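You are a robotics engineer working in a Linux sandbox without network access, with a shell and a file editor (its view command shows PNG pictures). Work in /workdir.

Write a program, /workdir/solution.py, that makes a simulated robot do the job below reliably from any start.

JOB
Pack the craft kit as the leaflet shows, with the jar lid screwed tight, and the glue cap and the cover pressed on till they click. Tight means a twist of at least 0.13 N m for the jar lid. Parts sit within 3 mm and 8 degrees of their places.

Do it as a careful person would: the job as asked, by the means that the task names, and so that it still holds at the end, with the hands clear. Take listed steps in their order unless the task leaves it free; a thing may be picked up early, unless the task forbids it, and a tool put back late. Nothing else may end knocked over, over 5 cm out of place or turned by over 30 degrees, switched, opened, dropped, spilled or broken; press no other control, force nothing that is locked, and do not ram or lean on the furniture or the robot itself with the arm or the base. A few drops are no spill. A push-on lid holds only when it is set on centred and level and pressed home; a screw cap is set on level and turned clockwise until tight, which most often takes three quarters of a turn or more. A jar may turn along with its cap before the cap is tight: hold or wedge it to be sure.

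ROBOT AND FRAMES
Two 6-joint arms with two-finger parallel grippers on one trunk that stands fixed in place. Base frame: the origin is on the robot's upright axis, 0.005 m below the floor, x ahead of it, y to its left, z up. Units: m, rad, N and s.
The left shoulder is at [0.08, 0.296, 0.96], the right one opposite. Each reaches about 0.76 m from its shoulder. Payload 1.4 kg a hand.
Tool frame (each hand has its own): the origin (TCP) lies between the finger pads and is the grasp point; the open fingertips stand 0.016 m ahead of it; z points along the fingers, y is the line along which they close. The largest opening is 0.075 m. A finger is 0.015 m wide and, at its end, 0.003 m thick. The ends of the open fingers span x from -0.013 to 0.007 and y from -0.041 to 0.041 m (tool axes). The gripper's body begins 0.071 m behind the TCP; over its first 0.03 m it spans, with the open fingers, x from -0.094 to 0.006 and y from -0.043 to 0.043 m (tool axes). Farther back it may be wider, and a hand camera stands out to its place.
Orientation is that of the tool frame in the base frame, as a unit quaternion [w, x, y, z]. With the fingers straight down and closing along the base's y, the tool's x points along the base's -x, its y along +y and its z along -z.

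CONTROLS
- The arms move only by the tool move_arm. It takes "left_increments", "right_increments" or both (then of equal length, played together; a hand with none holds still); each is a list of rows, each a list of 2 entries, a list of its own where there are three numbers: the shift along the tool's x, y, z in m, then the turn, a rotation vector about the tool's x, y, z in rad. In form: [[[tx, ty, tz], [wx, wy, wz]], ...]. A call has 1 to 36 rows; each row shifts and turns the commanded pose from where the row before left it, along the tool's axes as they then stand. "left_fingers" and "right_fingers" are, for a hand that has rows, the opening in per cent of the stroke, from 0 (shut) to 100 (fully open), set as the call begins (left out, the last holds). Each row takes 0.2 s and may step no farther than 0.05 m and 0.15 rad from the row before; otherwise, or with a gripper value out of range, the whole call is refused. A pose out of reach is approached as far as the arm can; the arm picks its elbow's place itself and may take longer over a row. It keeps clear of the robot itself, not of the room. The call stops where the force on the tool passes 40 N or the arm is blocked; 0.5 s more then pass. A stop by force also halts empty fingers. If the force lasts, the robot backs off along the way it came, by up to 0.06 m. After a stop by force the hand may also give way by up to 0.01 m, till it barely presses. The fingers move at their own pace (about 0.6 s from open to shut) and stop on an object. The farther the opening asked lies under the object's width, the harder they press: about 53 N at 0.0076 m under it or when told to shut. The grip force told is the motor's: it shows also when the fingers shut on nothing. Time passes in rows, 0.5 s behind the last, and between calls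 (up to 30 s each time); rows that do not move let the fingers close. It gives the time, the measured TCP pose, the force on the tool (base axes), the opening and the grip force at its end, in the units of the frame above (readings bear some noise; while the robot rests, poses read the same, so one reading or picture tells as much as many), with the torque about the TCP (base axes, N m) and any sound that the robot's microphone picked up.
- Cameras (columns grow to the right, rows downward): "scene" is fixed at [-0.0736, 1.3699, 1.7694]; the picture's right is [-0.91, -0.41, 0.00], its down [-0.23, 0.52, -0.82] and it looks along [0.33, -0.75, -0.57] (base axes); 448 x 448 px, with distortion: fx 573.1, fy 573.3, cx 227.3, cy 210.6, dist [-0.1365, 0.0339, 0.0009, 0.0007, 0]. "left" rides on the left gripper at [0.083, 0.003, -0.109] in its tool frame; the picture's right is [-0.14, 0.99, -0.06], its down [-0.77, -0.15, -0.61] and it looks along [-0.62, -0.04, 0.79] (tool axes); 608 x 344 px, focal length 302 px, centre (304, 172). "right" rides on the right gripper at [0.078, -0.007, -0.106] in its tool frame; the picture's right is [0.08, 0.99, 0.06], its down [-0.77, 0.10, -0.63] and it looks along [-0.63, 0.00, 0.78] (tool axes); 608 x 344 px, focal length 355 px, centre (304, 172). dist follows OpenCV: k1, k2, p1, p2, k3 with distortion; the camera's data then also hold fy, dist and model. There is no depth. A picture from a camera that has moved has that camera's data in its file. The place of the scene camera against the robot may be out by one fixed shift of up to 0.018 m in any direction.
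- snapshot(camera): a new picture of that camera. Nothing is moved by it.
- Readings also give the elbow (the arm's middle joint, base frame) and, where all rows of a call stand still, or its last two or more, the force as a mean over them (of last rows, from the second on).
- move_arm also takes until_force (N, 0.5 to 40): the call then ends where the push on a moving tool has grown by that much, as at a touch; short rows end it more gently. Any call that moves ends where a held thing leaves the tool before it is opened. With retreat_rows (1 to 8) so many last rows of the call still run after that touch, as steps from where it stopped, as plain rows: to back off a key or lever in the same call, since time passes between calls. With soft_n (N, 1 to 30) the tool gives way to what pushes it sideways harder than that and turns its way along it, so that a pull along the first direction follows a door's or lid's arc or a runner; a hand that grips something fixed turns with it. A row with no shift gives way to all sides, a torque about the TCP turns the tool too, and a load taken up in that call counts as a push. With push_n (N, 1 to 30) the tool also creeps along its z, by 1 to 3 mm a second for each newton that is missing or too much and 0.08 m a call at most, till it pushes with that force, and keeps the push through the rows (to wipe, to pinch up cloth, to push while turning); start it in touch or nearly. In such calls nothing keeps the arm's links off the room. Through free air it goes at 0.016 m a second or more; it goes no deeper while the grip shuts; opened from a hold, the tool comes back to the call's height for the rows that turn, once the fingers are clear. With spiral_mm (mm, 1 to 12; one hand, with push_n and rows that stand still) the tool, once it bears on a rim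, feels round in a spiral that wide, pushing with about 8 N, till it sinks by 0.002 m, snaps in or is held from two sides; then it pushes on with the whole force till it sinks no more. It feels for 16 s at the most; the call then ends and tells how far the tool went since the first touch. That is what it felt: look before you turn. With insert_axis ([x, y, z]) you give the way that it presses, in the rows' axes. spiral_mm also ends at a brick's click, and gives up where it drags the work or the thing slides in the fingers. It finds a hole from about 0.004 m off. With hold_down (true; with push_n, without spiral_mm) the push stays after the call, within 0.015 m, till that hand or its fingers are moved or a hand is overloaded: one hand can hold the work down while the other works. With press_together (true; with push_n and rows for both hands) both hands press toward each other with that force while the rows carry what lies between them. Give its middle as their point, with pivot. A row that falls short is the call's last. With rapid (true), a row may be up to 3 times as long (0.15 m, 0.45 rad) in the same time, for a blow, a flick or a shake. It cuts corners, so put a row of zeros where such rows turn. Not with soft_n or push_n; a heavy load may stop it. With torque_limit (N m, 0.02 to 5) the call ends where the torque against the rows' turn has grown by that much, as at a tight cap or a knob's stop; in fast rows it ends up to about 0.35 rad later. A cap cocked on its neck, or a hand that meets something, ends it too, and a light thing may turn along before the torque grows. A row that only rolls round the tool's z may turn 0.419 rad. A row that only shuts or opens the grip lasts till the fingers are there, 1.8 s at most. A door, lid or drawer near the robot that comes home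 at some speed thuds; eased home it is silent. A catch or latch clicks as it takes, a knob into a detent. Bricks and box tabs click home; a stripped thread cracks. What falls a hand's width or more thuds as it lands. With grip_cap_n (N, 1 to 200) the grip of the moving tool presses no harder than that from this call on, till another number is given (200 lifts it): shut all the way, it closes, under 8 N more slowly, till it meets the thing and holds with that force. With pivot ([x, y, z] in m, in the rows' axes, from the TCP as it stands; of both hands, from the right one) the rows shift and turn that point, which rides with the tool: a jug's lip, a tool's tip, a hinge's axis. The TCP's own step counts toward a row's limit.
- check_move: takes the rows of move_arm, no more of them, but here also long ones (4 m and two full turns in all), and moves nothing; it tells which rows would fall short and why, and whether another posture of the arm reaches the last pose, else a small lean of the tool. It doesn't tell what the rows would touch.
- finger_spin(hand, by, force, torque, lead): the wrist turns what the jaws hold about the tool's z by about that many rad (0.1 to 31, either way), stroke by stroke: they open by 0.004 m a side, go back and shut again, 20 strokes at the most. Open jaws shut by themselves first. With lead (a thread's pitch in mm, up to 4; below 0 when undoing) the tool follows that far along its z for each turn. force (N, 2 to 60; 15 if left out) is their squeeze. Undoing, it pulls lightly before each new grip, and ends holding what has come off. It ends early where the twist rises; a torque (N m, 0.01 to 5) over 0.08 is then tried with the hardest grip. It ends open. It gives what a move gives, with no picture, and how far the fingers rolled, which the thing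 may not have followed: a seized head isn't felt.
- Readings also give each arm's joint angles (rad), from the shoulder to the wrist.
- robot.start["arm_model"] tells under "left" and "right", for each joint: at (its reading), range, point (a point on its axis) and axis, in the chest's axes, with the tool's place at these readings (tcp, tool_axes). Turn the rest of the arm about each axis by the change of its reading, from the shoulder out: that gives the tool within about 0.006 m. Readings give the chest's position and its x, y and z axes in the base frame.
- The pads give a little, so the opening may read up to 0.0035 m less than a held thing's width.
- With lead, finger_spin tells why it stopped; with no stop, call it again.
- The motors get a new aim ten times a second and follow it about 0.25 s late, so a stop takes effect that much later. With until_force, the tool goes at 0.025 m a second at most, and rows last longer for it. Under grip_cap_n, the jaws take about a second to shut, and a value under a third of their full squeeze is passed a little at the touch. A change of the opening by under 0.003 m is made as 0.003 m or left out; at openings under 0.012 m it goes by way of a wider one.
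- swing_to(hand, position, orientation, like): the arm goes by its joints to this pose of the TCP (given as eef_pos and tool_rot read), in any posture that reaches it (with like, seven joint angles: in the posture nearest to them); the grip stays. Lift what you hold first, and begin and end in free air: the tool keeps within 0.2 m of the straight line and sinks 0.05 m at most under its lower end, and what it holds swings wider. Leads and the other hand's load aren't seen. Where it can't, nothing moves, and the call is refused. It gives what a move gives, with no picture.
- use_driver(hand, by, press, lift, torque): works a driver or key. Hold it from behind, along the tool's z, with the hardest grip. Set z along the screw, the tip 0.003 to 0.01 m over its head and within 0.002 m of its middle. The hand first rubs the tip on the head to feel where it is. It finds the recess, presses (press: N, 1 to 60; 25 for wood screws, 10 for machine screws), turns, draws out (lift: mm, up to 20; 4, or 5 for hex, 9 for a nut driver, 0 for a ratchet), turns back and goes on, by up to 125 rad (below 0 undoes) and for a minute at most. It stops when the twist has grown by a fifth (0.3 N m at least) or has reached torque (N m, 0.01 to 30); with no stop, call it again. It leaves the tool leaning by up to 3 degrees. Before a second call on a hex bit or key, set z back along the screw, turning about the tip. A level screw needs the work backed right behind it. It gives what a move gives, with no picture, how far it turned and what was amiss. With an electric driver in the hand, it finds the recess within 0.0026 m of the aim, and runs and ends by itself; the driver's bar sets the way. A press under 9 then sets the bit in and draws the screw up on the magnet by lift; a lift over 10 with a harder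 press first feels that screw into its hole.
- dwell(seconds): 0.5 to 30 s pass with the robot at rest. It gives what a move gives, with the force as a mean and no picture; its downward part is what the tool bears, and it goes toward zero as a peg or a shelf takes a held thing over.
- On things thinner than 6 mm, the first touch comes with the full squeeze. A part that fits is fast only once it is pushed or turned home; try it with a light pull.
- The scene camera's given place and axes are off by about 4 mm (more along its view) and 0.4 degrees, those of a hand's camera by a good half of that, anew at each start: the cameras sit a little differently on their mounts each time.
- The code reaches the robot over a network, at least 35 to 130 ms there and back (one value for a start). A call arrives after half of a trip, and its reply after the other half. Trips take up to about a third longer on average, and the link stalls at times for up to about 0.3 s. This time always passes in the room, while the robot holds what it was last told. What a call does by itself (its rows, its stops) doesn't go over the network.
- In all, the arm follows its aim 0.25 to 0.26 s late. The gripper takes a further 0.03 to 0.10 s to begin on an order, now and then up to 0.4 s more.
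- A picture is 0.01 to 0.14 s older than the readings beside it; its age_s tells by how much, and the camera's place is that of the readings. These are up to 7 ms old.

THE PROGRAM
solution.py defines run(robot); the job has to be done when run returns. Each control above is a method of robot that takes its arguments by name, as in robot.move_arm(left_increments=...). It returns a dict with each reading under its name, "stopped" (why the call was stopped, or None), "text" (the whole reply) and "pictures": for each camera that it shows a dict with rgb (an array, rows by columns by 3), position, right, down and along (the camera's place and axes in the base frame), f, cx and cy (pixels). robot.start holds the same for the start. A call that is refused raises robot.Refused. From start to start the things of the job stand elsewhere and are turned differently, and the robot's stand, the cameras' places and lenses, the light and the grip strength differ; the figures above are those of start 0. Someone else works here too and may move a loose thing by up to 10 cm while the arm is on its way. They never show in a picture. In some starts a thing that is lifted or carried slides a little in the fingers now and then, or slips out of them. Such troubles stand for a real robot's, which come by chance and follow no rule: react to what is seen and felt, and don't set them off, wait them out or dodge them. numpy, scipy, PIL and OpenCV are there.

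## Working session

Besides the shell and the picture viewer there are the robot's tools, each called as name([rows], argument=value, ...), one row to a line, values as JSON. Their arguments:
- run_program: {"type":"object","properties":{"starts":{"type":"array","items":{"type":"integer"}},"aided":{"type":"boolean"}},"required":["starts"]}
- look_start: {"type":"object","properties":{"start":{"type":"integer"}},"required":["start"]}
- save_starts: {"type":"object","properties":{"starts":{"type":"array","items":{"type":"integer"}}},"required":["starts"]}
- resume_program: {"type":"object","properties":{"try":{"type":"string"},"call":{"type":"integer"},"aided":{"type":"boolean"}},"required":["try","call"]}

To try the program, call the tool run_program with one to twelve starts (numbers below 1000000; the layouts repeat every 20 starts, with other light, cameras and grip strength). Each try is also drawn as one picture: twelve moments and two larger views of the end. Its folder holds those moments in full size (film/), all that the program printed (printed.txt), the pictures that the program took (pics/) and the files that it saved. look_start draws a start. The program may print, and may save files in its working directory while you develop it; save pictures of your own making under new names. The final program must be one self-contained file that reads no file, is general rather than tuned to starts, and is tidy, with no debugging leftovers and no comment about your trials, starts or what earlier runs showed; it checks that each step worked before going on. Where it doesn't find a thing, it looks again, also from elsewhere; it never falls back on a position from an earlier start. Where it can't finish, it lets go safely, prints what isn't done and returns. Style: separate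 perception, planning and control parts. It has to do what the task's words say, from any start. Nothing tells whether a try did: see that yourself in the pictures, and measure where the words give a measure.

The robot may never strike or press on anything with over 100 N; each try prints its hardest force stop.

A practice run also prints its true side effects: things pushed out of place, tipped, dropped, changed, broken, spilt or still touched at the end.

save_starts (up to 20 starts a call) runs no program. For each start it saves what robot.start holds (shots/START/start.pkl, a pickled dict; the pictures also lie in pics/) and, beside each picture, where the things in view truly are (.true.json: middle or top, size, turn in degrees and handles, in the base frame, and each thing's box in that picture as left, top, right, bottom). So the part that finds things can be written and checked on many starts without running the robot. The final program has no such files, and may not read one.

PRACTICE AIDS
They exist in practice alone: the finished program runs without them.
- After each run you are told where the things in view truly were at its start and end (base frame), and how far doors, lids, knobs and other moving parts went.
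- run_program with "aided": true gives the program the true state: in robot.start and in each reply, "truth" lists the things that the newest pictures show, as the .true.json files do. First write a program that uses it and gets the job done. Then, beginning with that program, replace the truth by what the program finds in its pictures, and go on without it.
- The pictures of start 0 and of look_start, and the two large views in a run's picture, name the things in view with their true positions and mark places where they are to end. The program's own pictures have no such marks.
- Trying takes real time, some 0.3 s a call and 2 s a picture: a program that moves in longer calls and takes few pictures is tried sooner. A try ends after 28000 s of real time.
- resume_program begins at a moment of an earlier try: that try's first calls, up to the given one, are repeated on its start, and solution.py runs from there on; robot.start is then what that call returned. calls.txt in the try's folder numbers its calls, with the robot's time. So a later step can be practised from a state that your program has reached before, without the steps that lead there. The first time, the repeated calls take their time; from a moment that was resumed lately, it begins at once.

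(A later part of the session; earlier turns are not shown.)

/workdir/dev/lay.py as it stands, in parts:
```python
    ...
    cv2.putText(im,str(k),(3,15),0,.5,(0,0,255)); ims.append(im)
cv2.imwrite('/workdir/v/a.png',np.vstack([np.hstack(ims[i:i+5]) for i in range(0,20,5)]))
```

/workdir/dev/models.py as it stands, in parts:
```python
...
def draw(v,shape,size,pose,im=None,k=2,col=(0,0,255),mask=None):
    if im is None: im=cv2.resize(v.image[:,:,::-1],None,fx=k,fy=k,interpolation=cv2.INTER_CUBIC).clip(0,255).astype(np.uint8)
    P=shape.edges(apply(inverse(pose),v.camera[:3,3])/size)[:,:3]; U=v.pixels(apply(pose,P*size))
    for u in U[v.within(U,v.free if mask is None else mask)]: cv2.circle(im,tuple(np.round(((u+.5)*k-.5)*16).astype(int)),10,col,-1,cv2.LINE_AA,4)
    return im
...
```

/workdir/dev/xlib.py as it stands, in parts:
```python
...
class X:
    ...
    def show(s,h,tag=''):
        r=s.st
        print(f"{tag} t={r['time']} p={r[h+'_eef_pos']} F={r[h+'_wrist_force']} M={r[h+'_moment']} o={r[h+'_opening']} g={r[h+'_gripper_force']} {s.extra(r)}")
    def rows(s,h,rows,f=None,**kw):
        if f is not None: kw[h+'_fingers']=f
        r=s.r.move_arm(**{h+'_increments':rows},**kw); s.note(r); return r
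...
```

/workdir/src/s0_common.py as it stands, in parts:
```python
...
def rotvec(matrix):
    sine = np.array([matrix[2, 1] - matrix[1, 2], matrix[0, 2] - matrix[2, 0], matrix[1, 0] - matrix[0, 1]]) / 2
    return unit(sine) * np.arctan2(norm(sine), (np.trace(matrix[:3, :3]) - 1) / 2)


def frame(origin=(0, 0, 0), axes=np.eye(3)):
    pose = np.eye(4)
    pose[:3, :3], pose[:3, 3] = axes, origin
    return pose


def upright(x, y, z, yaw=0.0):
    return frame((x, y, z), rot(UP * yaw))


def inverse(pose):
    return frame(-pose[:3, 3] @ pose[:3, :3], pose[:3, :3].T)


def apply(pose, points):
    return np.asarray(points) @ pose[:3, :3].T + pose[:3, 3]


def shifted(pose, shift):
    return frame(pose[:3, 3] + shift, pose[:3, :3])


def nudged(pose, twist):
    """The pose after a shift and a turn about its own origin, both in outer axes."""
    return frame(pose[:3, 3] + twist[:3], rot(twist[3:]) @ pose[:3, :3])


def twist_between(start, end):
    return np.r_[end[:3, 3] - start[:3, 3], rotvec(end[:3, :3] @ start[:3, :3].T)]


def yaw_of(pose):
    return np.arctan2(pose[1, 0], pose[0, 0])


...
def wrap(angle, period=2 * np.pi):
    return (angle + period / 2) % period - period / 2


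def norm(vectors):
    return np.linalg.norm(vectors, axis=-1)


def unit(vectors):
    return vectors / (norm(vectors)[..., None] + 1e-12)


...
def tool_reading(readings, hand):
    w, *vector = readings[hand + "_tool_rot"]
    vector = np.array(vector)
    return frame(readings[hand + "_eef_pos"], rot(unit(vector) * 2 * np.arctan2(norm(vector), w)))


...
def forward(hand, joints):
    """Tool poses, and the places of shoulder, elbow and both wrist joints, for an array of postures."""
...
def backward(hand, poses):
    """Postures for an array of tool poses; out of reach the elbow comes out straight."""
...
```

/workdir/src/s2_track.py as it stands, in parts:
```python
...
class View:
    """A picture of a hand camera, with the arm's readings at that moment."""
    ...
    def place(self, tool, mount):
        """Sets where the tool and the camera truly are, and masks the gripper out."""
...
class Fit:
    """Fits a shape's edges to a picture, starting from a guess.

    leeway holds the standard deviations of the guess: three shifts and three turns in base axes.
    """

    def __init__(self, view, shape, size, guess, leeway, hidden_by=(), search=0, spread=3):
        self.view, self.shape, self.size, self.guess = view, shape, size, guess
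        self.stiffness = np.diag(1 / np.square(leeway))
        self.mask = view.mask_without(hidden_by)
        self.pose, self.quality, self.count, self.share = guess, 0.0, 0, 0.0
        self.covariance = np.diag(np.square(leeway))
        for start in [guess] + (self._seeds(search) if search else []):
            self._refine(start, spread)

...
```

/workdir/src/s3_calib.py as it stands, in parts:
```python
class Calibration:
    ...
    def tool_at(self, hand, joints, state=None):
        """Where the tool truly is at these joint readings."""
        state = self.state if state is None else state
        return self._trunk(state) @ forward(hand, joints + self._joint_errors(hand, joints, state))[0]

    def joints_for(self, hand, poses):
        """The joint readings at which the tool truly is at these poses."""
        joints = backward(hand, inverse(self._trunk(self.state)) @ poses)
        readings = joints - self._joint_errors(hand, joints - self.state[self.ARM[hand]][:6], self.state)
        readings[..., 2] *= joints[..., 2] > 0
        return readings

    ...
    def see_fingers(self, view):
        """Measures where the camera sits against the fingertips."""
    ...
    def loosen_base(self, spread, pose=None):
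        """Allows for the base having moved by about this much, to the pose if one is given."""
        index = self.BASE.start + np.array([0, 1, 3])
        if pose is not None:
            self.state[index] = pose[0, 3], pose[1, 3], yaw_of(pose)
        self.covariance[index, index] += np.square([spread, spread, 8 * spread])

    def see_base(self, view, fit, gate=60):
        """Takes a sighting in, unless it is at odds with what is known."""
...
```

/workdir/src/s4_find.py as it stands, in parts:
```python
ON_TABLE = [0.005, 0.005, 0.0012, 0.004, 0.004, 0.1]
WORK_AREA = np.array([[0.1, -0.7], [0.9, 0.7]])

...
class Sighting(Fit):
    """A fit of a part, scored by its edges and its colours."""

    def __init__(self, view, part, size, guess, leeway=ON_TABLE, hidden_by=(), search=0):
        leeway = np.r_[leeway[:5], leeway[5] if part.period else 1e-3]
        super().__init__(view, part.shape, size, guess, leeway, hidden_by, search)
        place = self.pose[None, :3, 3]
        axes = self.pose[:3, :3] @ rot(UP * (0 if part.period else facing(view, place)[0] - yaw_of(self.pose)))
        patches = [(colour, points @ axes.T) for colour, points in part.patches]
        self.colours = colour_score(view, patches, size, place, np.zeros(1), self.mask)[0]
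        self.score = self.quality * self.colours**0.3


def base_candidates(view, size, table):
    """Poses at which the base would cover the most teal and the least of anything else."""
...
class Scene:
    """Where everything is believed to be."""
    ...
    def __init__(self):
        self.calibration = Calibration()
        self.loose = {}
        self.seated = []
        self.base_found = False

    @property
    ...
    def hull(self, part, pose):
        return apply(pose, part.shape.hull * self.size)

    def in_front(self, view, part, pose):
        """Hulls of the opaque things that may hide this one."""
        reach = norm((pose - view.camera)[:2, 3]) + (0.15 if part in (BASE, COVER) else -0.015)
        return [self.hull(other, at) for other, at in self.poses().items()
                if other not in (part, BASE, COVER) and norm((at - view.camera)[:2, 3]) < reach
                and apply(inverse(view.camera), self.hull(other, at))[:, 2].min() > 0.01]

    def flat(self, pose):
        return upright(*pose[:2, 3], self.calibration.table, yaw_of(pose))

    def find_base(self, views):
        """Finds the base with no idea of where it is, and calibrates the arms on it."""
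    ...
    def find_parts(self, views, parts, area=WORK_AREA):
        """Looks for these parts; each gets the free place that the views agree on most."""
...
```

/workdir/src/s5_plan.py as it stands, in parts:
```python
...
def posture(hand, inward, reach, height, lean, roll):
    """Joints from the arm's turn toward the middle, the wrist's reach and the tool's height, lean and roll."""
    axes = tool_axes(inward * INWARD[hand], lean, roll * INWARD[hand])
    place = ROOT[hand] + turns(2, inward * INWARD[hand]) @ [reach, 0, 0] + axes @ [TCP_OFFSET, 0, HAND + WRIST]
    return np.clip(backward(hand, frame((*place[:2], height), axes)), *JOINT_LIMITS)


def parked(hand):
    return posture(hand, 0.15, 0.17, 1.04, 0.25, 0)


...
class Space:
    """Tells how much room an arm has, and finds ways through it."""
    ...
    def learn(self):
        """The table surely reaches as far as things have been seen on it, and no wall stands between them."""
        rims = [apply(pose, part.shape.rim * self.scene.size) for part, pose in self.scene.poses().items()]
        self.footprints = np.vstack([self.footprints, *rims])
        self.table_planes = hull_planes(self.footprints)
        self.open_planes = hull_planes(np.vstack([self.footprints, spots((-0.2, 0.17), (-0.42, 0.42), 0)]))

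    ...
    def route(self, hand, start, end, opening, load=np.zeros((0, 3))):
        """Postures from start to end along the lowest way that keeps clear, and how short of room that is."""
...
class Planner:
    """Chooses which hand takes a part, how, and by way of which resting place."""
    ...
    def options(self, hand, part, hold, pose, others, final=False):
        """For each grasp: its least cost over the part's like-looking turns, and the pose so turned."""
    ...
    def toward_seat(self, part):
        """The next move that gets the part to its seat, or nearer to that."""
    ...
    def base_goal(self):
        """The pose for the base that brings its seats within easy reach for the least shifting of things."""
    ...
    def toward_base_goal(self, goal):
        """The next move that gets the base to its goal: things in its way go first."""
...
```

```bash
cd /workdir/src; python - <<'E'
s=open('s2_track.py').read()
s=s.replace("three shifts and three turns in base axes.","three shifts and three turns along the given axes.")
s=s.replace("search=0, spread=3):","search=0, spread=3, axes=np.eye(3)):")
s=s.replace("        self.stiffness = np.diag(1 / np.square(leeway))\n","        self.stiffness = np.kron(np.eye(2), axes) @ np.diag(1 / np.square(leeway)) @ np.kron(np.eye(2), axes.T)\n")
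s=s.replace("self.covariance = np.diag(np.square(leeway))","self.covariance = np.linalg.inv(self.stiffness)")
open('s2_track.py','w').write(s)
s=open('s4_find.py').read()
s=s.replace("hidden_by=(), search=0):\n        leeway","hidden_by=(), search=0, axes=np.eye(3)):\n        leeway").replace("guess, leeway, hidden_by, search)","guess, leeway, hidden_by, search, axes=axes)")
s=s.replace("WORK_AREA =","IN_HAND = [0.003, 0.0006, 0.003, 0.015, 0.1, 0.02]\nIN_SEAT = [0.002, 0.002, 0.003, 0.06, 0.06, 0.05]\nWORK_AREA =")
s=s.replace("        self.seated = []\n","        self.seated = []\n        self.held, self.in_hand = None, None\n")
s=s.replace("""        return [self.hull(other, at) for other, at in self.poses().items()
                if other not in (part, BASE, COVER) and norm((at - view.camera)[:2, 3]) < reach
                and apply(inverse(view.camera), self.hull(other, at))[:, 2].min() > 0.01]
""","""        poses = {other: at for other, at in self.poses().items() if norm((at - view.camera)[:2, 3]) < reach}
        if self.held:
            poses[self.held] = view.tool @ self.in_hand
        hulls = [self.hull(other, at) for other, at in poses.items() if other not in (part, BASE, COVER)]
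        return [hull for hull in hulls if apply(inverse(view.camera), hull)[:, 2].min() > 0.01]
""")
s=s.rstrip()+'''

    def sight(self, view, part, guess, leeway=ON_TABLE, search=8):
        return Sighting(view, part, self.size, guess, leeway, self.in_front(view, part, guess), search)

    def observe_base(self, view):
        """Follows the base and returns its pose as it appears in this view, or None if it doesn't."""
        calibration, leeway = self.calibration, [0.01, 0.01, 0.003, 0.01, 0.01, 0.04]
        hidden_by = self.in_front(calibration.place(view), BASE, calibration.base)
        fit = Fit(view, BASE.shape, self.size, calibration.base, leeway, hidden_by, search=16)
        if fit.count < 120:
            return None
        if fit.quality < 0.55:
            fits = [Fit(view, BASE.shape, self.size, pose, leeway, hidden_by, search=24, spread=5)
                    for pose in base_candidates(view, self.size, calibration.table)[1]]
            fit = max(fits, key=lambda fit: fit.quality * (fit.count > 250))
            self.base_found = fit.quality > 0.6 and fit.count > 250
            if not self.base_found:
                return None
        self.base_found, seen = True, inverse(view.camera) @ fit.pose
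        if not calibration.see_base(view, fit, gate=25):
            calibration.loosen_base(0.02, fit.pose)
            calibration.see_base(view, fit)
        return calibration.place(view).camera @ frame(seen[:3, 3] * self.size / fit.size, seen[:3, :3])

    def observe_held(self, view):
        """Follows the part in the fingers; returns whether it was seen there."""
        guess, closing = view.tool @ self.in_hand, view.tool[:3, 1]
        ahead = unit(np.cross(closing, UP))
        sighting = Sighting(view, self.held, self.size, guess, IN_HAND, (), 14,
                            np.c_[ahead, closing, np.cross(ahead, closing)])
        if sighting.quality > self.SEEN:
            self.in_hand = inverse(view.tool) @ sighting.pose
        return sighting.quality > self.SEEN

    def observe_loose(self, view):
        """Follows the loose parts, looks round for those that are gone, and returns the ones seen."""
        seen, gone = [], {}
        for part, pose in self.loose.items():
            if norm((pose - view.camera)[:3, 3]) < 0.45:
                sighting = self.sight(view, part, pose, search=16)
                if sighting.share > 0.3 and sighting.score > self.SEEN:
                    self.loose[part] = self.flat(sighting.pose)
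                    seen.append(part)
                elif sighting.share > 0.6:
                    gone[part] = pose
        for part, pose in gone.items():
            self.find_parts([view], [part], pose[:2, 3] + [[-0.14], [0.14]])
            seen += [part] if part in self.loose else []
            self.loose.setdefault(part, pose)
        return seen


'''
open('s4_find.py','w').write(s)
E
cat > s6_control.py <<'E'
# ======================================================================================
# Control
# ======================================================================================

STILL = [[0, 0, 0], [0, 0, 0]]
SURVEY = [(0.25, 0.27, 0.99, 0, -1.5), (0.25, 0.27, 0.99, 0, 0), (0.25, 0.27, 0.99, 0, 1.5), (0.8, 0.33, 0.98, 0, 1.2),
          (0.8, 0.3, 0.99, 0, -0.7), (0.6, 0.42, 0.96, 0.1, 0.3), (0.25, 0.42, 0.96, 0.1, 0.6)]
ENTRY = {SPOOL: 24, ROLL: 12, CAP: 26, LID: 9, COVER: 12.5}  # how far above its seat a part begins to engage


class Setback(Exception):
    """A step didn't work out."""


class Arms:
    """Motions of the two arms, in calibrated poses."""

    def __init__(self, robot, calibration):
        self.robot, self.calibration, self.readings = robot, calibration, robot.start

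    def joints(self, hand):
        return backward(hand, tool_reading(self.readings, hand))

    def tool(self, hand):
        return self.calibration.tool_at(hand, self.joints(hand))

    def opening(self, hand):
        return self.readings[hand + "_opening"]

    def look(self, hand):
        return self.calibration.place(View(self.robot.snapshot(camera=hand)["pictures"][hand], self.readings, hand))

    def play(self, hand, rows, opening=None, **options):
        if opening is not None:
            options[hand + "_fingers"] = float(np.clip(100 * opening / FULL_OPENING, 0, 100))
        for k in range(0, len(rows), 36):
            self.readings = self.robot.move_arm(**{hand + "_increments": rows[k:k + 36]}, **options)
            if self.readings["stopped"]:
                raise Setback(self.readings["stopped"])

    def follow(self, hand, path, pace=0.04, rest=1, **options):
        """Runs through the postures, about pace metres a row, easing in and out."""
        path = np.vstack([np.linspace(a, b, 4) for a, b in itertools.pairwise(path)])
        twists = np.array([twist_between(a, b) for a, b in itertools.pairwise(forward(hand, path)[0])])
        gone = np.r_[0, np.cumsum(np.maximum(norm(twists[:, :3]) / pace, norm(twists[:, 3:]) / 0.135) + 1e-9)]
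        speeds = np.r_[0.3, 0.7, np.ones(int(gone[-1]) - 1), 0.7, 0.3] if gone[-1] > 1 else np.ones(1)
        stops = np.r_[0, np.cumsum(speeds)] * gone[-1] / speeds.sum()
        poses = forward(hand, np.stack([np.interp(stops, gone, column) for column in path.T], -1))[0]
        steps = [inverse(a) @ b for a, b in itertools.pairwise(poses)]
        self.play(hand, [[s[:3, 3].tolist(), rotvec(s).tolist()] for s in steps] + [STILL] * rest, **options)

    def straight(self, hand, *targets, pace=0.015, **options):
        poses = [nudged(a, t * twist_between(a, b)) for a, b in itertools.pairwise([self.tool(hand), *targets])
                 for t in np.linspace(0, 1, 6)]
        path = self.calibration.joints_for(hand, np.array(poses))
        path = np.clip(path[1:] + self.joints(hand) - path[0], *JOINT_LIMITS)
        self.follow(hand, [self.joints(hand), *path], pace, **options)

    def reach(self, hand, target, tolerance=0.0007, **options):
        """Goes straight to a pose in free air and makes up for what the soft joints leave."""
        for _ in range(4):
            self.straight(hand, target, **options)
            miss = twist_between(self.tool(hand), target)
            if norm(miss[:3]) < tolerance and norm(miss[3:]) < 12 * tolerance:
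                return


class Packer:
    """Carries the leaflet's steps out."""

    def __init__(self, robot):
        self.robot, self.scene = robot, Scene()
        self.calibration, self.space = self.scene.calibration, Space(self.scene)
        self.planner, self.arms = Planner(self.scene, self.space), Arms(robot, self.calibration)
        self.working = None

    # ---- getting about and looking

    def travel(self, hand, joints, opening=None, pace=0.045):
        if self.working not in (None, hand):
            self.park()
        scene, self.working = self.scene, hand
        load = scene.hull(scene.held, scene.in_hand) if scene.held else np.zeros((0, 3))
        path, short = self.space.route(hand, self.arms.joints(hand), joints,
                                       self.arms.opening(hand) if opening is None else opening, load)
        if short > 0.02:
            raise Setback("no clear way")
        self.arms.follow(hand, path, pace, rest=2, opening=opening)

    def park(self):
        if self.working:
            self.travel(self.working, parked(self.working), 0.02)
        self.working = None

    def observe(self, hand):
        view = self.arms.look(hand)
        self.scene.observe_base(view)
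        return self.scene.observe_loose(view)

    def survey(self):
        arms, scene = self.arms, self.scene
        views = [arms.look(hand) for hand in HANDS]
        for view in views:
            self.calibration.see_fingers(view)
            arms.follow(view.hand, [view.joints, parked(view.hand)])
        for hand in HANDS:
            for station in SURVEY:
                arms.follow(hand, [arms.joints(hand), posture(hand, *station)], rest=2, opening=0.003)
                views.append(arms.look(hand))
            arms.follow(hand, [arms.joints(hand), parked(hand)])
        scene.find_base(views)
        scene.find_parts([self.calibration.place(view) for view in views], PARTS)
        self.space.learn()

    # ---- single moves

    def locate(self, move):
        """Looks at the part that the hand is near, and returns its pose if that is still about as planned."""
        seen = self.observe(move.hand)
        if not (self.scene.base_found if move.part is BASE else move.part in seen):
            raise Setback(f"the {move.part.name} isn't where it was")
        pose = turned_like(move.part, self.scene.poses()[move.part], move.start)
        change = twist_between(move.start, pose)
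        if norm(change[:3]) > 0.012 or norm(change[3:]) > 0.15:
            raise Setback(f"the {move.part.name} has moved")
        return pose

    def take(self, move):
        part, hand, arms, scene = move.part, move.hand, self.arms, self.scene
        tool = move.start @ move.grasp
        standoff = self.planner.standoff(part, move.hold, tool)
        self.travel(hand, self.calibration.joints_for(hand, shifted(tool, standoff)), self.planner.opening(move.hold))
        pose = self.locate(move)
        arms.reach(hand, shifted(pose @ move.grasp, standoff - 0.008 * unit(standoff)), 0.0015)
        pose = self.locate(move)
        arms.reach(hand, pose @ move.grasp, 0.001, pace=0.008)
        arms.play(hand, [STILL] * 3, 0, grip_cap_n=part.squeeze)
        if abs(arms.opening(hand) + 0.001 - move.hold.width * scene.size) > 0.0045:
            raise Setback(f"the fingers missed the {part.name}")
        if part is not BASE:
            del scene.loose[part]
            scene.held, scene.in_hand = part, inverse(arms.tool(hand)) @ pose
            scene.in_hand[1, 3] = inverse(move.grasp)[1, 3]
            arms.straight(hand, shifted(arms.tool(hand), UP * 0.03), pace=0.01)
            scene.observe_held(arms.look(hand))

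    def carry(self, move, height):
        """Brings the held part over its goal."""
        tool = shifted(move.goal, UP * height) @ inverse(self.scene.in_hand)
        self.travel(move.hand, np.clip(self.calibration.joints_for(move.hand, tool), *JOINT_LIMITS), pace=0.03)

    def let_go(self, move):
        arms, hand = self.arms, move.hand
        arms.play(hand, [STILL] * 2, self.planner.opening(move.hold) - 0.006 * move.final)
        self.scene.held = None
        tool = arms.tool(hand)
        arms.straight(hand, shifted(tool, self.planner.standoff(move.part, move.hold, tool)), pace=0.01, rest=2)

    def set_down(self, move):
        arms, scene = self.arms, self.scene
        self.carry(move, 0.03)
        view = arms.look(move.hand)
        scene.observe_base(view)
        scene.observe_held(view)
        arms.reach(move.hand, shifted(move.goal, UP * 0.006) @ inverse(scene.in_hand), 0.0015, pace=0.008)
        arms.straight(move.hand, shifted(move.goal, UP * -0.001) @ inverse(scene.in_hand), pace=0.004)
        scene.loose[move.part] = move.goal
        self.let_go(move)
        self.observe(move.hand)

    def slide_base(self, move):
        lift = UP * 0.002
        self.arms.straight(move.hand, shifted(self.arms.tool(move.hand), lift), shifted(move.goal @ move.grasp, lift),
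                           pace=0.008)
        self.calibration.loosen_base(0.01, self.arms.tool(move.hand) @ inverse(move.grasp))
        self.let_go(move)
        self.observe(move.hand)

    def drag(self, move):
        arms, hand = self.arms, move.hand
        self.travel(hand, self.calibration.joints_for(hand, shifted(move.start @ move.grasp, UP * 0.025)), 0.0)
        self.observe(hand)
        tool = turned_like(move.part, self.scene.poses()[move.part], move.start) @ move.grasp
        arms.reach(hand, shifted(tool, UP * 0.005), 0.0015, pace=0.006)
        pull = (move.goal - move.start)[:3, 3]
        arms.straight(hand, shifted(tool, UP * -0.004), shifted(tool, pull - UP * 0.004), pace=0.005)
        arms.straight(hand, shifted(arms.tool(hand), UP * 0.04), pace=0.01)
        if move.part is BASE:
            self.calibration.loosen_base(0.03, move.goal)
        else:
            self.scene.loose[move.part] = move.goal

    def gauge(self, move):
        """Looks at the held part and its seat; returns the tool, the part and the seat as they appear."""
        scene, view = self.scene, self.arms.look(move.hand)
        base = scene.observe_base(view)
        if base is None or not scene.observe_held(view):
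            raise Setback(f"lost sight of the {move.part.name} or its seat")
        pose = view.tool @ scene.in_hand
        return view.tool, pose, turned_like(move.part, scene.seat(move.part, base), pose)

    def line_up(self, move, height):
        """Corrects by sight till the part hangs level at this height over its seat; returns the seat."""
        for _ in range(5):
            tool, pose, seat = self.gauge(move)
            target = seat @ frame(UP * height)
            misses = self.scene.hull(move.part, target) - self.scene.hull(move.part, pose)
            misses = misses[:len(misses) // 2]
            if norm(misses[:, :2]).max() < 0.0008 and abs(misses[:, 2]).max() < 0.002:
                break
            self.arms.reach(move.hand, target @ inverse(pose) @ tool, 0.0004, pace=0.006)
        return seat

    def insert(self, move):
        part, arms, scene = move.part, self.arms, self.scene
        entry = ENTRY.get(part, 7) * scene.size
        self.carry(move, 0.075 if part is COVER else entry + 0.02)
        for _ in range(4):
            seat = self.line_up(move, entry + 0.003)
            tool = arms.tool(move.hand)
            depth = (tool @ scene.in_hand - seat)[2, 3]
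            arms.straight(move.hand, shifted(tool, -depth * seat[:3, 2]), pace=0.004, rest=2)
            self.calibration.loosen_base(0.001)
            tool, pose, seat = self.gauge(move)
            if (pose - seat)[2, 3] < entry - 0.003 or part in (LID, COVER):
                return
            arms.straight(move.hand, shifted(tool, UP * (entry + 0.004)), pace=0.006)
        raise Setback(f"the {part.name} doesn't go in")

    def execute(self, move):
        if not move.hold:
            return self.drag(move)
        self.take(move)
        if move.part is BASE:
            return self.slide_base(move)
        if not move.final:
            return self.set_down(move)
        self.insert(move)
        self.fasten(move)
        self.let_go(move)
        self.scene.seated.append(move.part)
        view = self.arms.look(move.hand)
        base = self.scene.observe_base(view)
        self.scene.sight(view, move.part, self.scene.seat(move.part, base), IN_SEAT)

    def fasten(self, move):
        hand, arms = move.hand, self.arms
        if move.part in (CAP, COVER):
            for force in (8, 16, 24, 30):
                arms.play(hand, [STILL] * 10, push_n=force, insert_axis=(-arms.tool(hand)[2, :3]).tolist())
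            arms.straight(hand, shifted(arms.tool(hand), UP * 0.015), pace=0.004)
        if move.part is LID:
            arms.play(hand, [STILL] * 8, push_n=6)
            for _ in range(3):
                arms.readings = self.robot.finger_spin(hand=hand, by=4, force=25, torque=0.18, lead=3)
                arms.look(hand)

    def pack(self):
        self.survey()
        goal = self.planner.base_goal()
        for _ in range(12):
            if norm(twist_between(self.calibration.base, goal) * [1, 1, 0, 0, 0, 0.1]) < 0.012:
                break
            self.attempt(self.planner.toward_base_goal(goal))
        for part in PARTS:
            for _ in range(6):
                if part not in self.scene.seated:
                    self.attempt(self.planner.toward_seat(part))
        self.park()

    def attempt(self, move):
        try:
            self.execute(move)
        except Setback as setback:
            print(setback)
            if "has moved" not in str(setback):
                raise


def turned_like(part, pose, model):
    """Of the poses in which the part looks the same, the one nearest to the model."""
    turn = yaw_of(inverse(pose) @ model)
    return pose @ upright(0, 0, 0, turn - wrap(turn, part.period) if part.period else turn)


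def run(robot):
    Packer(robot).pack()
E
cat > ../dev/build.py <<'E'
import glob,sys
s=''.join(open(f).read() for f in sorted(glob.glob('/workdir/src/s*.py')))
if len(sys.argv)<2 or sys.argv[1]!='final':
    for f in ['hooks']+sys.argv[1:]: s+=f"\nexec(compile(open('/workdir/dev/{f}.py').read(),'{f}','exec'))\n"
open('/workdir/solution.py','w').write(s)
E
cat > ../dev/hooks.py <<'E'
# dev only: logs to log.txt, keeps views (views.pkl) and planner states (state_CALL.pkl)
import pickle,time,traceback
np.set_printoptions(suppress=True,precision=1,linewidth=220)
_H=dict(n=0,pic=0,f=None,depth=0)
def LOG(*a):
    if _H['f'] is None: _H['f']=open('log.txt','w',buffering=1)
    print(*a,file=_H['f'])
def TW(a,b): return twist_between(a,b)*([1000]*3+[57.3]*3)
class _R:
    def __init__(s,r): s.r=r; s.start=r.start; s.Refused=r.Refused
    def __getattr__(s,name):
        def f(**kw):
            _H['n']+=1; r=getattr(s.r,name)(**kw)
            if name=='snapshot':
                _H['pic']+=1; _H['last']=r; LOG(f"  #{_H['n']} pic {_H['pic']}"); return r
            h=kw.get('hand') or ('left' if 'left_increments' in kw else 'right')
            ex=' | '.join(l for l in r['text'].split('\n') if not l.startswith(('time','left_','right_','chest','left joints allow','right joints allow','head')))
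            o={k:v for k,v in kw.items() if not k.endswith(('increments','axis','fingers'))}
            LOG(f"  {'!' if ex else ''}#{_H['n']} {name[:4]} {h[0]} n{len(kw.get(h+'_increments',[]))} t{r.get('time')}",np.array(r[h+'_eef_pos'])*1000,'F',np.array(r[h+'_wrist_force']),'Mz',r[h+'_moment'][2],'o',r[h+'_opening'],o or '',ex)
            return r
        return f
def _wrap(cls,name,after=None,before=None):
    g=getattr(cls,name)
    def f(s,*a,**k):
        if before: before(s,*a,**k)
        r=g(s,*a,**k)
        if after: after(s,r,*a,**k)
        return r
    setattr(cls,name,f)
def _look(s,v,h):
    v.id=_H['pic']; pic=dict(_H['last']['pictures'][h]); pic['rgb']=cv2.imencode('.png',pic['rgb'])[1]
    pickle.dump(dict(pic=pic,st={k:x for k,x in s.readings.items() if k not in('pictures','truth','text')},cam=h,truth=_H['last'].get('truth'),state=_state(_H['P'])),open(f'v{v.id:03d}.pkl','wb'))
_wrap(Arms,'look',_look)
_SH={id(p.shape):p.name for p in PARTS+[BASE]}
def _fit(s,r,*a,**k):
    if _H['depth'] or not s.count or id(s.shape) not in _SH: return
    LOG(f"    fit {s.view.id} {_SH[id(s.shape)]} q{s.quality:.2f} c{getattr(s,'colours',1):.2f} sh{s.share:.2f} n{s.count}",TW(s.guess,s.pose))
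    pickle.dump((s.view.id,_SH[id(s.shape)],inverse(s.view.camera)@s.pose,s.size),open('fits.pkl','ab'))
_wrap(Sighting,'__init__',_fit); _wrap(Fit,'__init__',lambda s,r,*a,**k:type(s) is Fit and _fit(s,r))
def _in(s,*a,**k): _H['depth']+=1
def _out(s,r,*a,**k):
    _H['depth']-=1
    if len(a)>1: LOG(' FIND',{p.name:(s.loose[p][:2,3]*1000).round().tolist() if p in s.loose else None for p in a[1]})
_wrap(Scene,'find_parts',_out,_in); _wrap(Scene,'find_base',_out,_in)
def _state(P):
    sc=P.scene; C=sc.calibration
    return dict(state=C.state.copy(),cov=C.covariance.copy(),mounts=C.mounts,loose={p.name:x for p,x in sc.loose.items()},seated=[p.name for p in sc.seated],held=sc.held and sc.held.name,in_hand=sc.in_hand,foot=P.space.footprints,working=P.working)
def _ex(s,m):
    pickle.dump(_state(s),open(f"state_{_H['n']}.pkl",'wb'))
    LOG(f"MOVE @{_H['n']} {m.part.name} {'seat' if m.final else 'relay' if m.hold else 'drag'} {m.hand} lean{np.arccos(min(1,-m.grasp[2,2]))*57:.0f} w{m.hold and m.hold.width} cost{m.cost:.1f}",m.start[:2,3]*1000,m.goal[:2,3]*1000,f'cpu{time.process_time():.0f}')
_wrap(Packer,'execute',before=_ex)
_wrap(Packer,'gauge',lambda s,r,m:LOG(' gauge',TW(r[2],r[1])))
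_si=Setback.__init__
def _sb(s,*a): LOG('SETBACK',*a); _si(s,*a)
Setback.__init__=_sb
def restore(P,st):
    N={p.name:p for p in PARTS}; C=P.calibration; sc=P.scene
    C.state,C.covariance,C.mounts=st['state'].copy(),st['cov'].copy(),st['mounts']; sc.loose={N[n]:x for n,x in st['loose'].items()}; sc.seated=[N[n] for n in st['seated']]; sc.base_found=True
    sc.held=N.get(st['held']); sc.in_hand=st['in_hand']; P.space.footprints=st['foot']; P.space.learn(); P.working=st['working']
def MAIN(P): P.pack()
def run(robot):
    _H.update(n=0,pic=0,f=None,depth=0); P=_H['P']=Packer(_R(robot))
    try: MAIN(P)
    except Exception: LOG('CRASH',traceback.format_exc()); print(traceback.format_exc()[-400:])
    LOG('END',[p.name for p in PARTS if p not in P.scene.seated],f'cpu{time.process_time():.0f}')
E
cd ..; python dev/build.py; df -h /workdir | tail -1
```

```text
/dev/vda        252G  2.1G   80G   3% /
```

run_program(starts=[106], aided=true)

```text
start 106: the program ran to its end; ended at 200 s after 122 calls; force stops 0; side effects: ck pastel orange is still touched; picture: runs/011_start106/film.png
truly, at the start (base frame, m): kit base middle [0.497, 0.026, 0.767], turned -136.0 degrees; chalk pastel middle [0.522, 0.196, 0.755], turned 6.0 degrees; chalk pastel middle [0.388, 0.413, 0.755], turned -123.0 degrees; chalk pastel middle [0.361, 0.239, 0.755], turned 172.0 degrees; chalk pastel middle [0.287, -0.067, 0.755], turned -83.0 degrees; glue bottle middle [0.362, -0.269, 0.776], turned 129.0 degrees; glitter jar middle [0.347, 0.14, 0.768], turned -109.0 degrees; yarn spool middle [0.608, 0.163, 0.768], turned 56.0 degrees; sticker roll middle [0.406, -0.213, 0.757], turned -19.0 degrees; stamp block middle [0.591, 0.311, 0.761], turned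 -56.0 degrees; bottle cap middle [0.46, 0.188, 0.757], turned -178.0 degrees; jar lid middle [0.267, 0.385, 0.753], turned 83.0 degrees; kit cover middle [0.564, -0.295, 0.795], turned 141.0 degrees
truly, at the end (base frame, m): kit base middle [0.377, -0.037, 0.767], turned -124.0 degrees; chalk pastel middle [0.406, 0.047, 0.773], turned 57.0 degrees; chalk pastel middle [0.388, 0.413, 0.755], turned -123.0 degrees; chalk pastel middle [0.361, 0.239, 0.755], turned 172.0 degrees; chalk pastel middle [0.283, 0.1, 0.755], turned -143.0 degrees; glue bottle middle [0.362, -0.269, 0.776], turned 129.0 degrees; glitter jar middle [0.347, 0.14, 0.768], turned -109.0 degrees; yarn spool middle [0.608, 0.163, 0.768], turned 56.0 degrees; sticker roll middle [0.406, -0.213, 0.757], turned -19.0 degrees; stamp block middle [0.591, 0.311, 0.761], turned -56.0 degrees; bottle cap middle [0.46, 0.188, 0.757], turned -178.0 degrees; jar lid middle [0.267, 0.385, 0.753], turned 83.0 degrees; kit cover middle [0.564, -0.295, 0.795], turned 141.0 degrees; leaflet middle [0.747, 0.161, 0.88], turned -86.0 degrees
the orange chalk doesn't go in
 ~~~~~~~~~~~~^^^^^^^^^^^^^^^^^^^^^^^^^^^^^^^^
  File "solution.py", line 1518, in attempt
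    self.execute(move)
    ~~~~~~~~~~~~^^^^^^
  File "hooks", line 26, in f
  File "solution.py", line 1483, in execute
    self.insert(move)
    ~~~~~~~~~~~^^^^^^
  File "solution.py", line 1473, in insert
    raise Setback(f"the {part.name} doesn't go in")
<run_path>.Setback: the orange chalk doesn't go in
```

```bash
cd /workdir; wc -l src/*; cat > dev/show.py <<'E'
# show.py run pic... : pictures with the fits drawn in
from models import *
import sys
d=glob.glob(f'/workdir/runs/{sys.argv[1]}*')[0]; F=[]; f=open(d+'/fits.pkl','rb'); N={p.name:p for p in PARTS+[BASE]}
try:
    while 1: F.append(pickle.load(f))
except EOFError: pass
ims=[]; ids=sys.argv[2:]; k=1.5 if len(ids) in(1,2,4) else 1
for i in map(int,ids):
    s=pickle.load(open(f'{d}/v{abs(i):03d}.pkl','rb')); s['pic']['rgb']=cv2.imdecode(s['pic']['rgb'],1); v=View(s['pic'],s['st'],s['cam'])
    im=cv2.resize(s['pic']['rgb'][:,:,::-1],None,fx=k,fy=k,interpolation=cv2.INTER_CUBIC)
    for j,n,p,size in F:
        if j==i: draw(v,N[n].shape,size,v.camera@p,im,k,(0,0,255) if n=='base' else (255,0,0))
    im=im[::-1,::-1].copy(); cv2.putText(im,str(i),(4,16),0,.6,(0,0,255),2); ims.append(im)
c=len(ids) if len(ids)<3 else 2 if k>1 else 3
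while len(ims)%c: ims.append(ims[0]*0)
cv2.imwrite('/workdir/v/a.png',np.vstack([np.hstack(ims[i:i+c]) for i in range(0,len(ims),c)]))
E
sed -n '/MOVE.*orange/,$p' runs/011*/log.txt | cut -c1-150 | head -64
```

```text
  144 src/s0_common.py
  104 src/s1_shapes.py
  108 src/s1b_kit.py
  178 src/s2_track.py
  103 src/s3_calib.py
  221 src/s4_find.py
  387 src/s5_plan.py
  287 src/s6_control.py
 1532 total
MOVE @63 orange chalk seat left lean0 w15 cost0.1 [513.2 195.3] [393.4  48.9] cpu44
  #64 move r n12 t136.6 [ 247.3 -270.7 1040.6] F [ 0.3  0.9 -1.3] Mz -0.03 o 0.0197  
  #65 move l n16 t140.5 [526.6 188.9 800.7] F [-0.1  0.2  1.2] Mz 0.01 o 0.0293  
  #66 pic 25
    fit 25 base q0.72 c1.00 sh0.14 n149 [-0.6 -1.9 -1.5 -0.2  0.  -0.1]
    fit 25 orange chalk q0.71 c0.92 sh1.00 n236 [-3.3  1.1 -2.7  0.   0.   0.3]
    fit 25 glue cap q0.71 c0.93 sh1.00 n69 [-1.9  0.4 -1.1  0.   0.  -0. ]
    fit 25 spool q0.68 c0.96 sh1.00 n170 [-0.8 -0.1 -2.1  0.  -0.   0. ]
    fit 25 glitter jar q0.61 c0.45 sh0.36 n87 [ 1.1  3.3 -1.1  0.   0.  -0. ]
  #67 move l n2 t141.8 [523.1 189.8 787.7] F [0.5 0.3 1. ] Mz 0.03 o 0.0293  
  #68 pic 26
    fit 26 base q0.72 c1.00 sh0.08 n80 [-1.  -2.7 -1.5 -0.3  0.1  0.1]
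    fit 26 orange chalk q0.74 c0.89 sh1.00 n235 [ 0.4 -0.1 -0.4 -0.  -0.   0.4]
    fit 26 glue cap q0.71 c0.93 sh1.00 n70 [ 0.1 -0.4 -1.3  0.   0.1  0. ]
    fit 26 spool q0.68 c0.96 sh0.93 n158 [ 0.3 -0.4 -0.2 -0.  -0.   0. ]
    fit 26 glitter jar q0.66 c0.35 sh0.32 n77 [-0.  -0.4 -0.8  0.   0.1  0. ]
  #69 move l n5 t143.8 [523.4 189.6 773.9] F [-3.6  1.8  1. ] Mz -0.01 o 0.0293  
  #70 move l n2 t144.8 [524.1 190.4 772.1] F [ 4.6 -1.1 -0.3] Mz -0.02 o 0.0293  
  #71 move l n2 t145.8 [522.7 190.  771.3] F [ 4.2 -1.1 -0.2] Mz 0.01 o 0.0293  
  #72 move l n2 t146.8 [522.4 190.3 770.9] F [ 5.6 -1.9 -1.3] Mz 0.01 o 0.0293  
  #73 move l n3 t149.2 [523.7 190.  773.1] F [ 5.5 -1.8  0.9] Mz 0.0 o 0.0136 {'grip_cap_n': 15} 
  #74 move l n7 t151.3 [523.3 190.1 800.1] F [ 0.9  0.  -1.8] Mz 0.02 o 0.0136  
  #75 pic 27
    fit 27 orange chalk q0.76 c0.34 sh0.42 n98 [-0.   0.9  0.7  1.   0.  -0.2]
  #76 move l n13 t154.8 [400.1  36.6 812.7] F [-0.1 -0.1  0.8] Mz -0.02 o 0.0136  
  #77 pic 28
    fit 28 base q0.70 c1.00 sh0.74 n980 [ 0.8 -1.5 -0.1 -0.1 -0.2  0.2]
    fit 28 orange chalk q0.81 c0.05 sh0.42 n99 [-0.3  0.2  0.8 -0.7 -0.7 -0.1]
 gauge [-1.2  0.4 33.4 -1.  -0.5 -0.4]
  #78 move l n8 t157.4 [401.2  35.6 788.2] F [-2.2  1.9  1.2] Mz -0.01 o 0.0136  
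  #79 move l n2 t158.4 [401.2  35.6 788.2] F [-0.9  0.8  0.9] Mz 0.01 o 0.0136  
  #80 move l n2 t159.4 [402.1  35.9 787.9] F [-3.1  2.9  1.7] Mz -0.03 o 0.0136  
  #81 move l n2 t160.4 [401.7  35.1 788. ] F [ 1.3  0.3 -0.5] Mz -0.04 o 0.0136  
  #82 pic 29
    fit 29 base q0.71 c1.00 sh0.62 n819 [-0.6 -1.4  0.4  0.  -0.1 -0.1]
    fit 29 orange chalk q0.82 c0.05 sh0.42 n99 [-0.1 -0.1 -0.4  0.3  0.6 -0.1]
 gauge [1.1 0.5 8.1 0.6 0.5 0.2]
  #83 move l n2 t161.8 [399.4  35.9 788.2] F [ 5.2 -3.5 -1.6] Mz 0.03 o 0.0136  
  #84 move l n2 t162.8 [401.1  34.1 790. ] F [ 3.1 -1.7 -0.8] Mz -0.04 o 0.0136  
  #85 move l n2 t163.8 [400.1  35.2 789. ] F [ 3.8 -1.6 -0.1] Mz 0.0 o 0.0136  
  #86 move l n2 t164.8 [400.5  34.2 789.8] F [-1.7  0.8 -1.4] Mz -0.04 o 0.0136  
  #87 pic 30
    fit 30 base q0.71 c1.00 sh0.63 n835 [-0.2 -1.   0.6 -0.  -0.1 -0.1]
    fit 30 orange chalk q0.83 c0.04 sh0.42 n99 [-0.1  0.1  0.4 -0.2 -0.3 -0. ]
 gauge [-0.1 -0.3  9.8 -0.2 -0.3 -0.4]
  #88 move l n7 t167.2 [400.7  34.5 783.5] F [ 2.4 -1.7  7.7] Mz -0.04 o 0.0136  
  #89 pic 31
    fit 31 base q0.70 c1.00 sh0.60 n793 [ 0.3 -0.4 -0.6  0.  -0.   0.1]
    fit 31 orange chalk q0.80 c0.02 sh0.43 n100 [ 0.8 -0.6 -0.  -2.8 -3.8  0.1]
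 gauge [ 0.7 -1.   4.7 -3.1 -4.3 -0.2]
  #90 move l n5 t169.1 [399.9  34.7 788.6] F [-0.1 -0.2 -1.9] Mz -0.03 o 0.0136  
  #91 pic 32
    fit 32 base q0.70 c1.00 sh0.62 n822 [-0.2 -0.4  0.9 -0.  -0.  -0. ]
    fit 32 orange chalk q0.83 c0.02 sh0.42 n100 [ 0.2 -0.2 -0.3  0.  -0.3 -0.1]
 gauge [ 0.3 -0.8  8.  -3.  -4.4 -0.3]
  #92 move l n2 t170.4 [402.   33.6 792.3] F [-1.5  1.3  0.4] Mz -0.02 o 0.0136  
  #93 move l n2 t171.5 [400.8  35.4 789.9] F [0.3 0.4 0.9] Mz -0.02 o 0.0136  
  #94 move l n2 t172.5 [400.8  35.5 789.9] F [ 0.1 -0.6  0.4] Mz 0.03 o 0.0136  
  #95 move l n2 t173.5 [399.8  35.1 788. ] F [-3.9  2.7  1.1] Mz -0.02 o 0.0136  
  #96 pic 33
    fit 33 base q0.70 c1.00 sh0.62 n832 [-0.4  0.5 -0.   0.   0.1  0.1]
    fit 33 orange chalk q0.82 c0.03 sh0.43 n100 [-0.   0.1  0.1  0.1 -0.1  0. ]
 gauge [-0.5 -0.4  9.3  0.3 -0.1 -0.1]
  #97 move l n7 t175.8 [400.5  35.1 781.4] F [-1.3  0.7  5.8] Mz -0.02 o 0.0136  
```

```bash
cd /workdir/dev; python show.py 011 26 30 -31 -34; grep gauge ../runs/011*/log.txt | tail -8
```

```text
 gauge [-1.9  0.8  5.4  0.9  1.5 -0.1]
 gauge [-0.5 -0.2  6.9  0.3  0.2 -0.1]
 gauge [-0.2 -0.6 11.   0.  -0.   0. ]
 gauge [-2.   1.1  5.7  0.7  1.7  0.3]
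 gauge [ 0.2 -0.3  7.2 -0.2  0.   0.2]
 gauge [-0.8  1.5  8.5  0.1  0.2  0.2]
 gauge [ 0.3  0.6  8.   0.2 -0.2  0.1]
 gauge [ 0.1  0.3  4.4 -0.1 -0.7  0.3]
```

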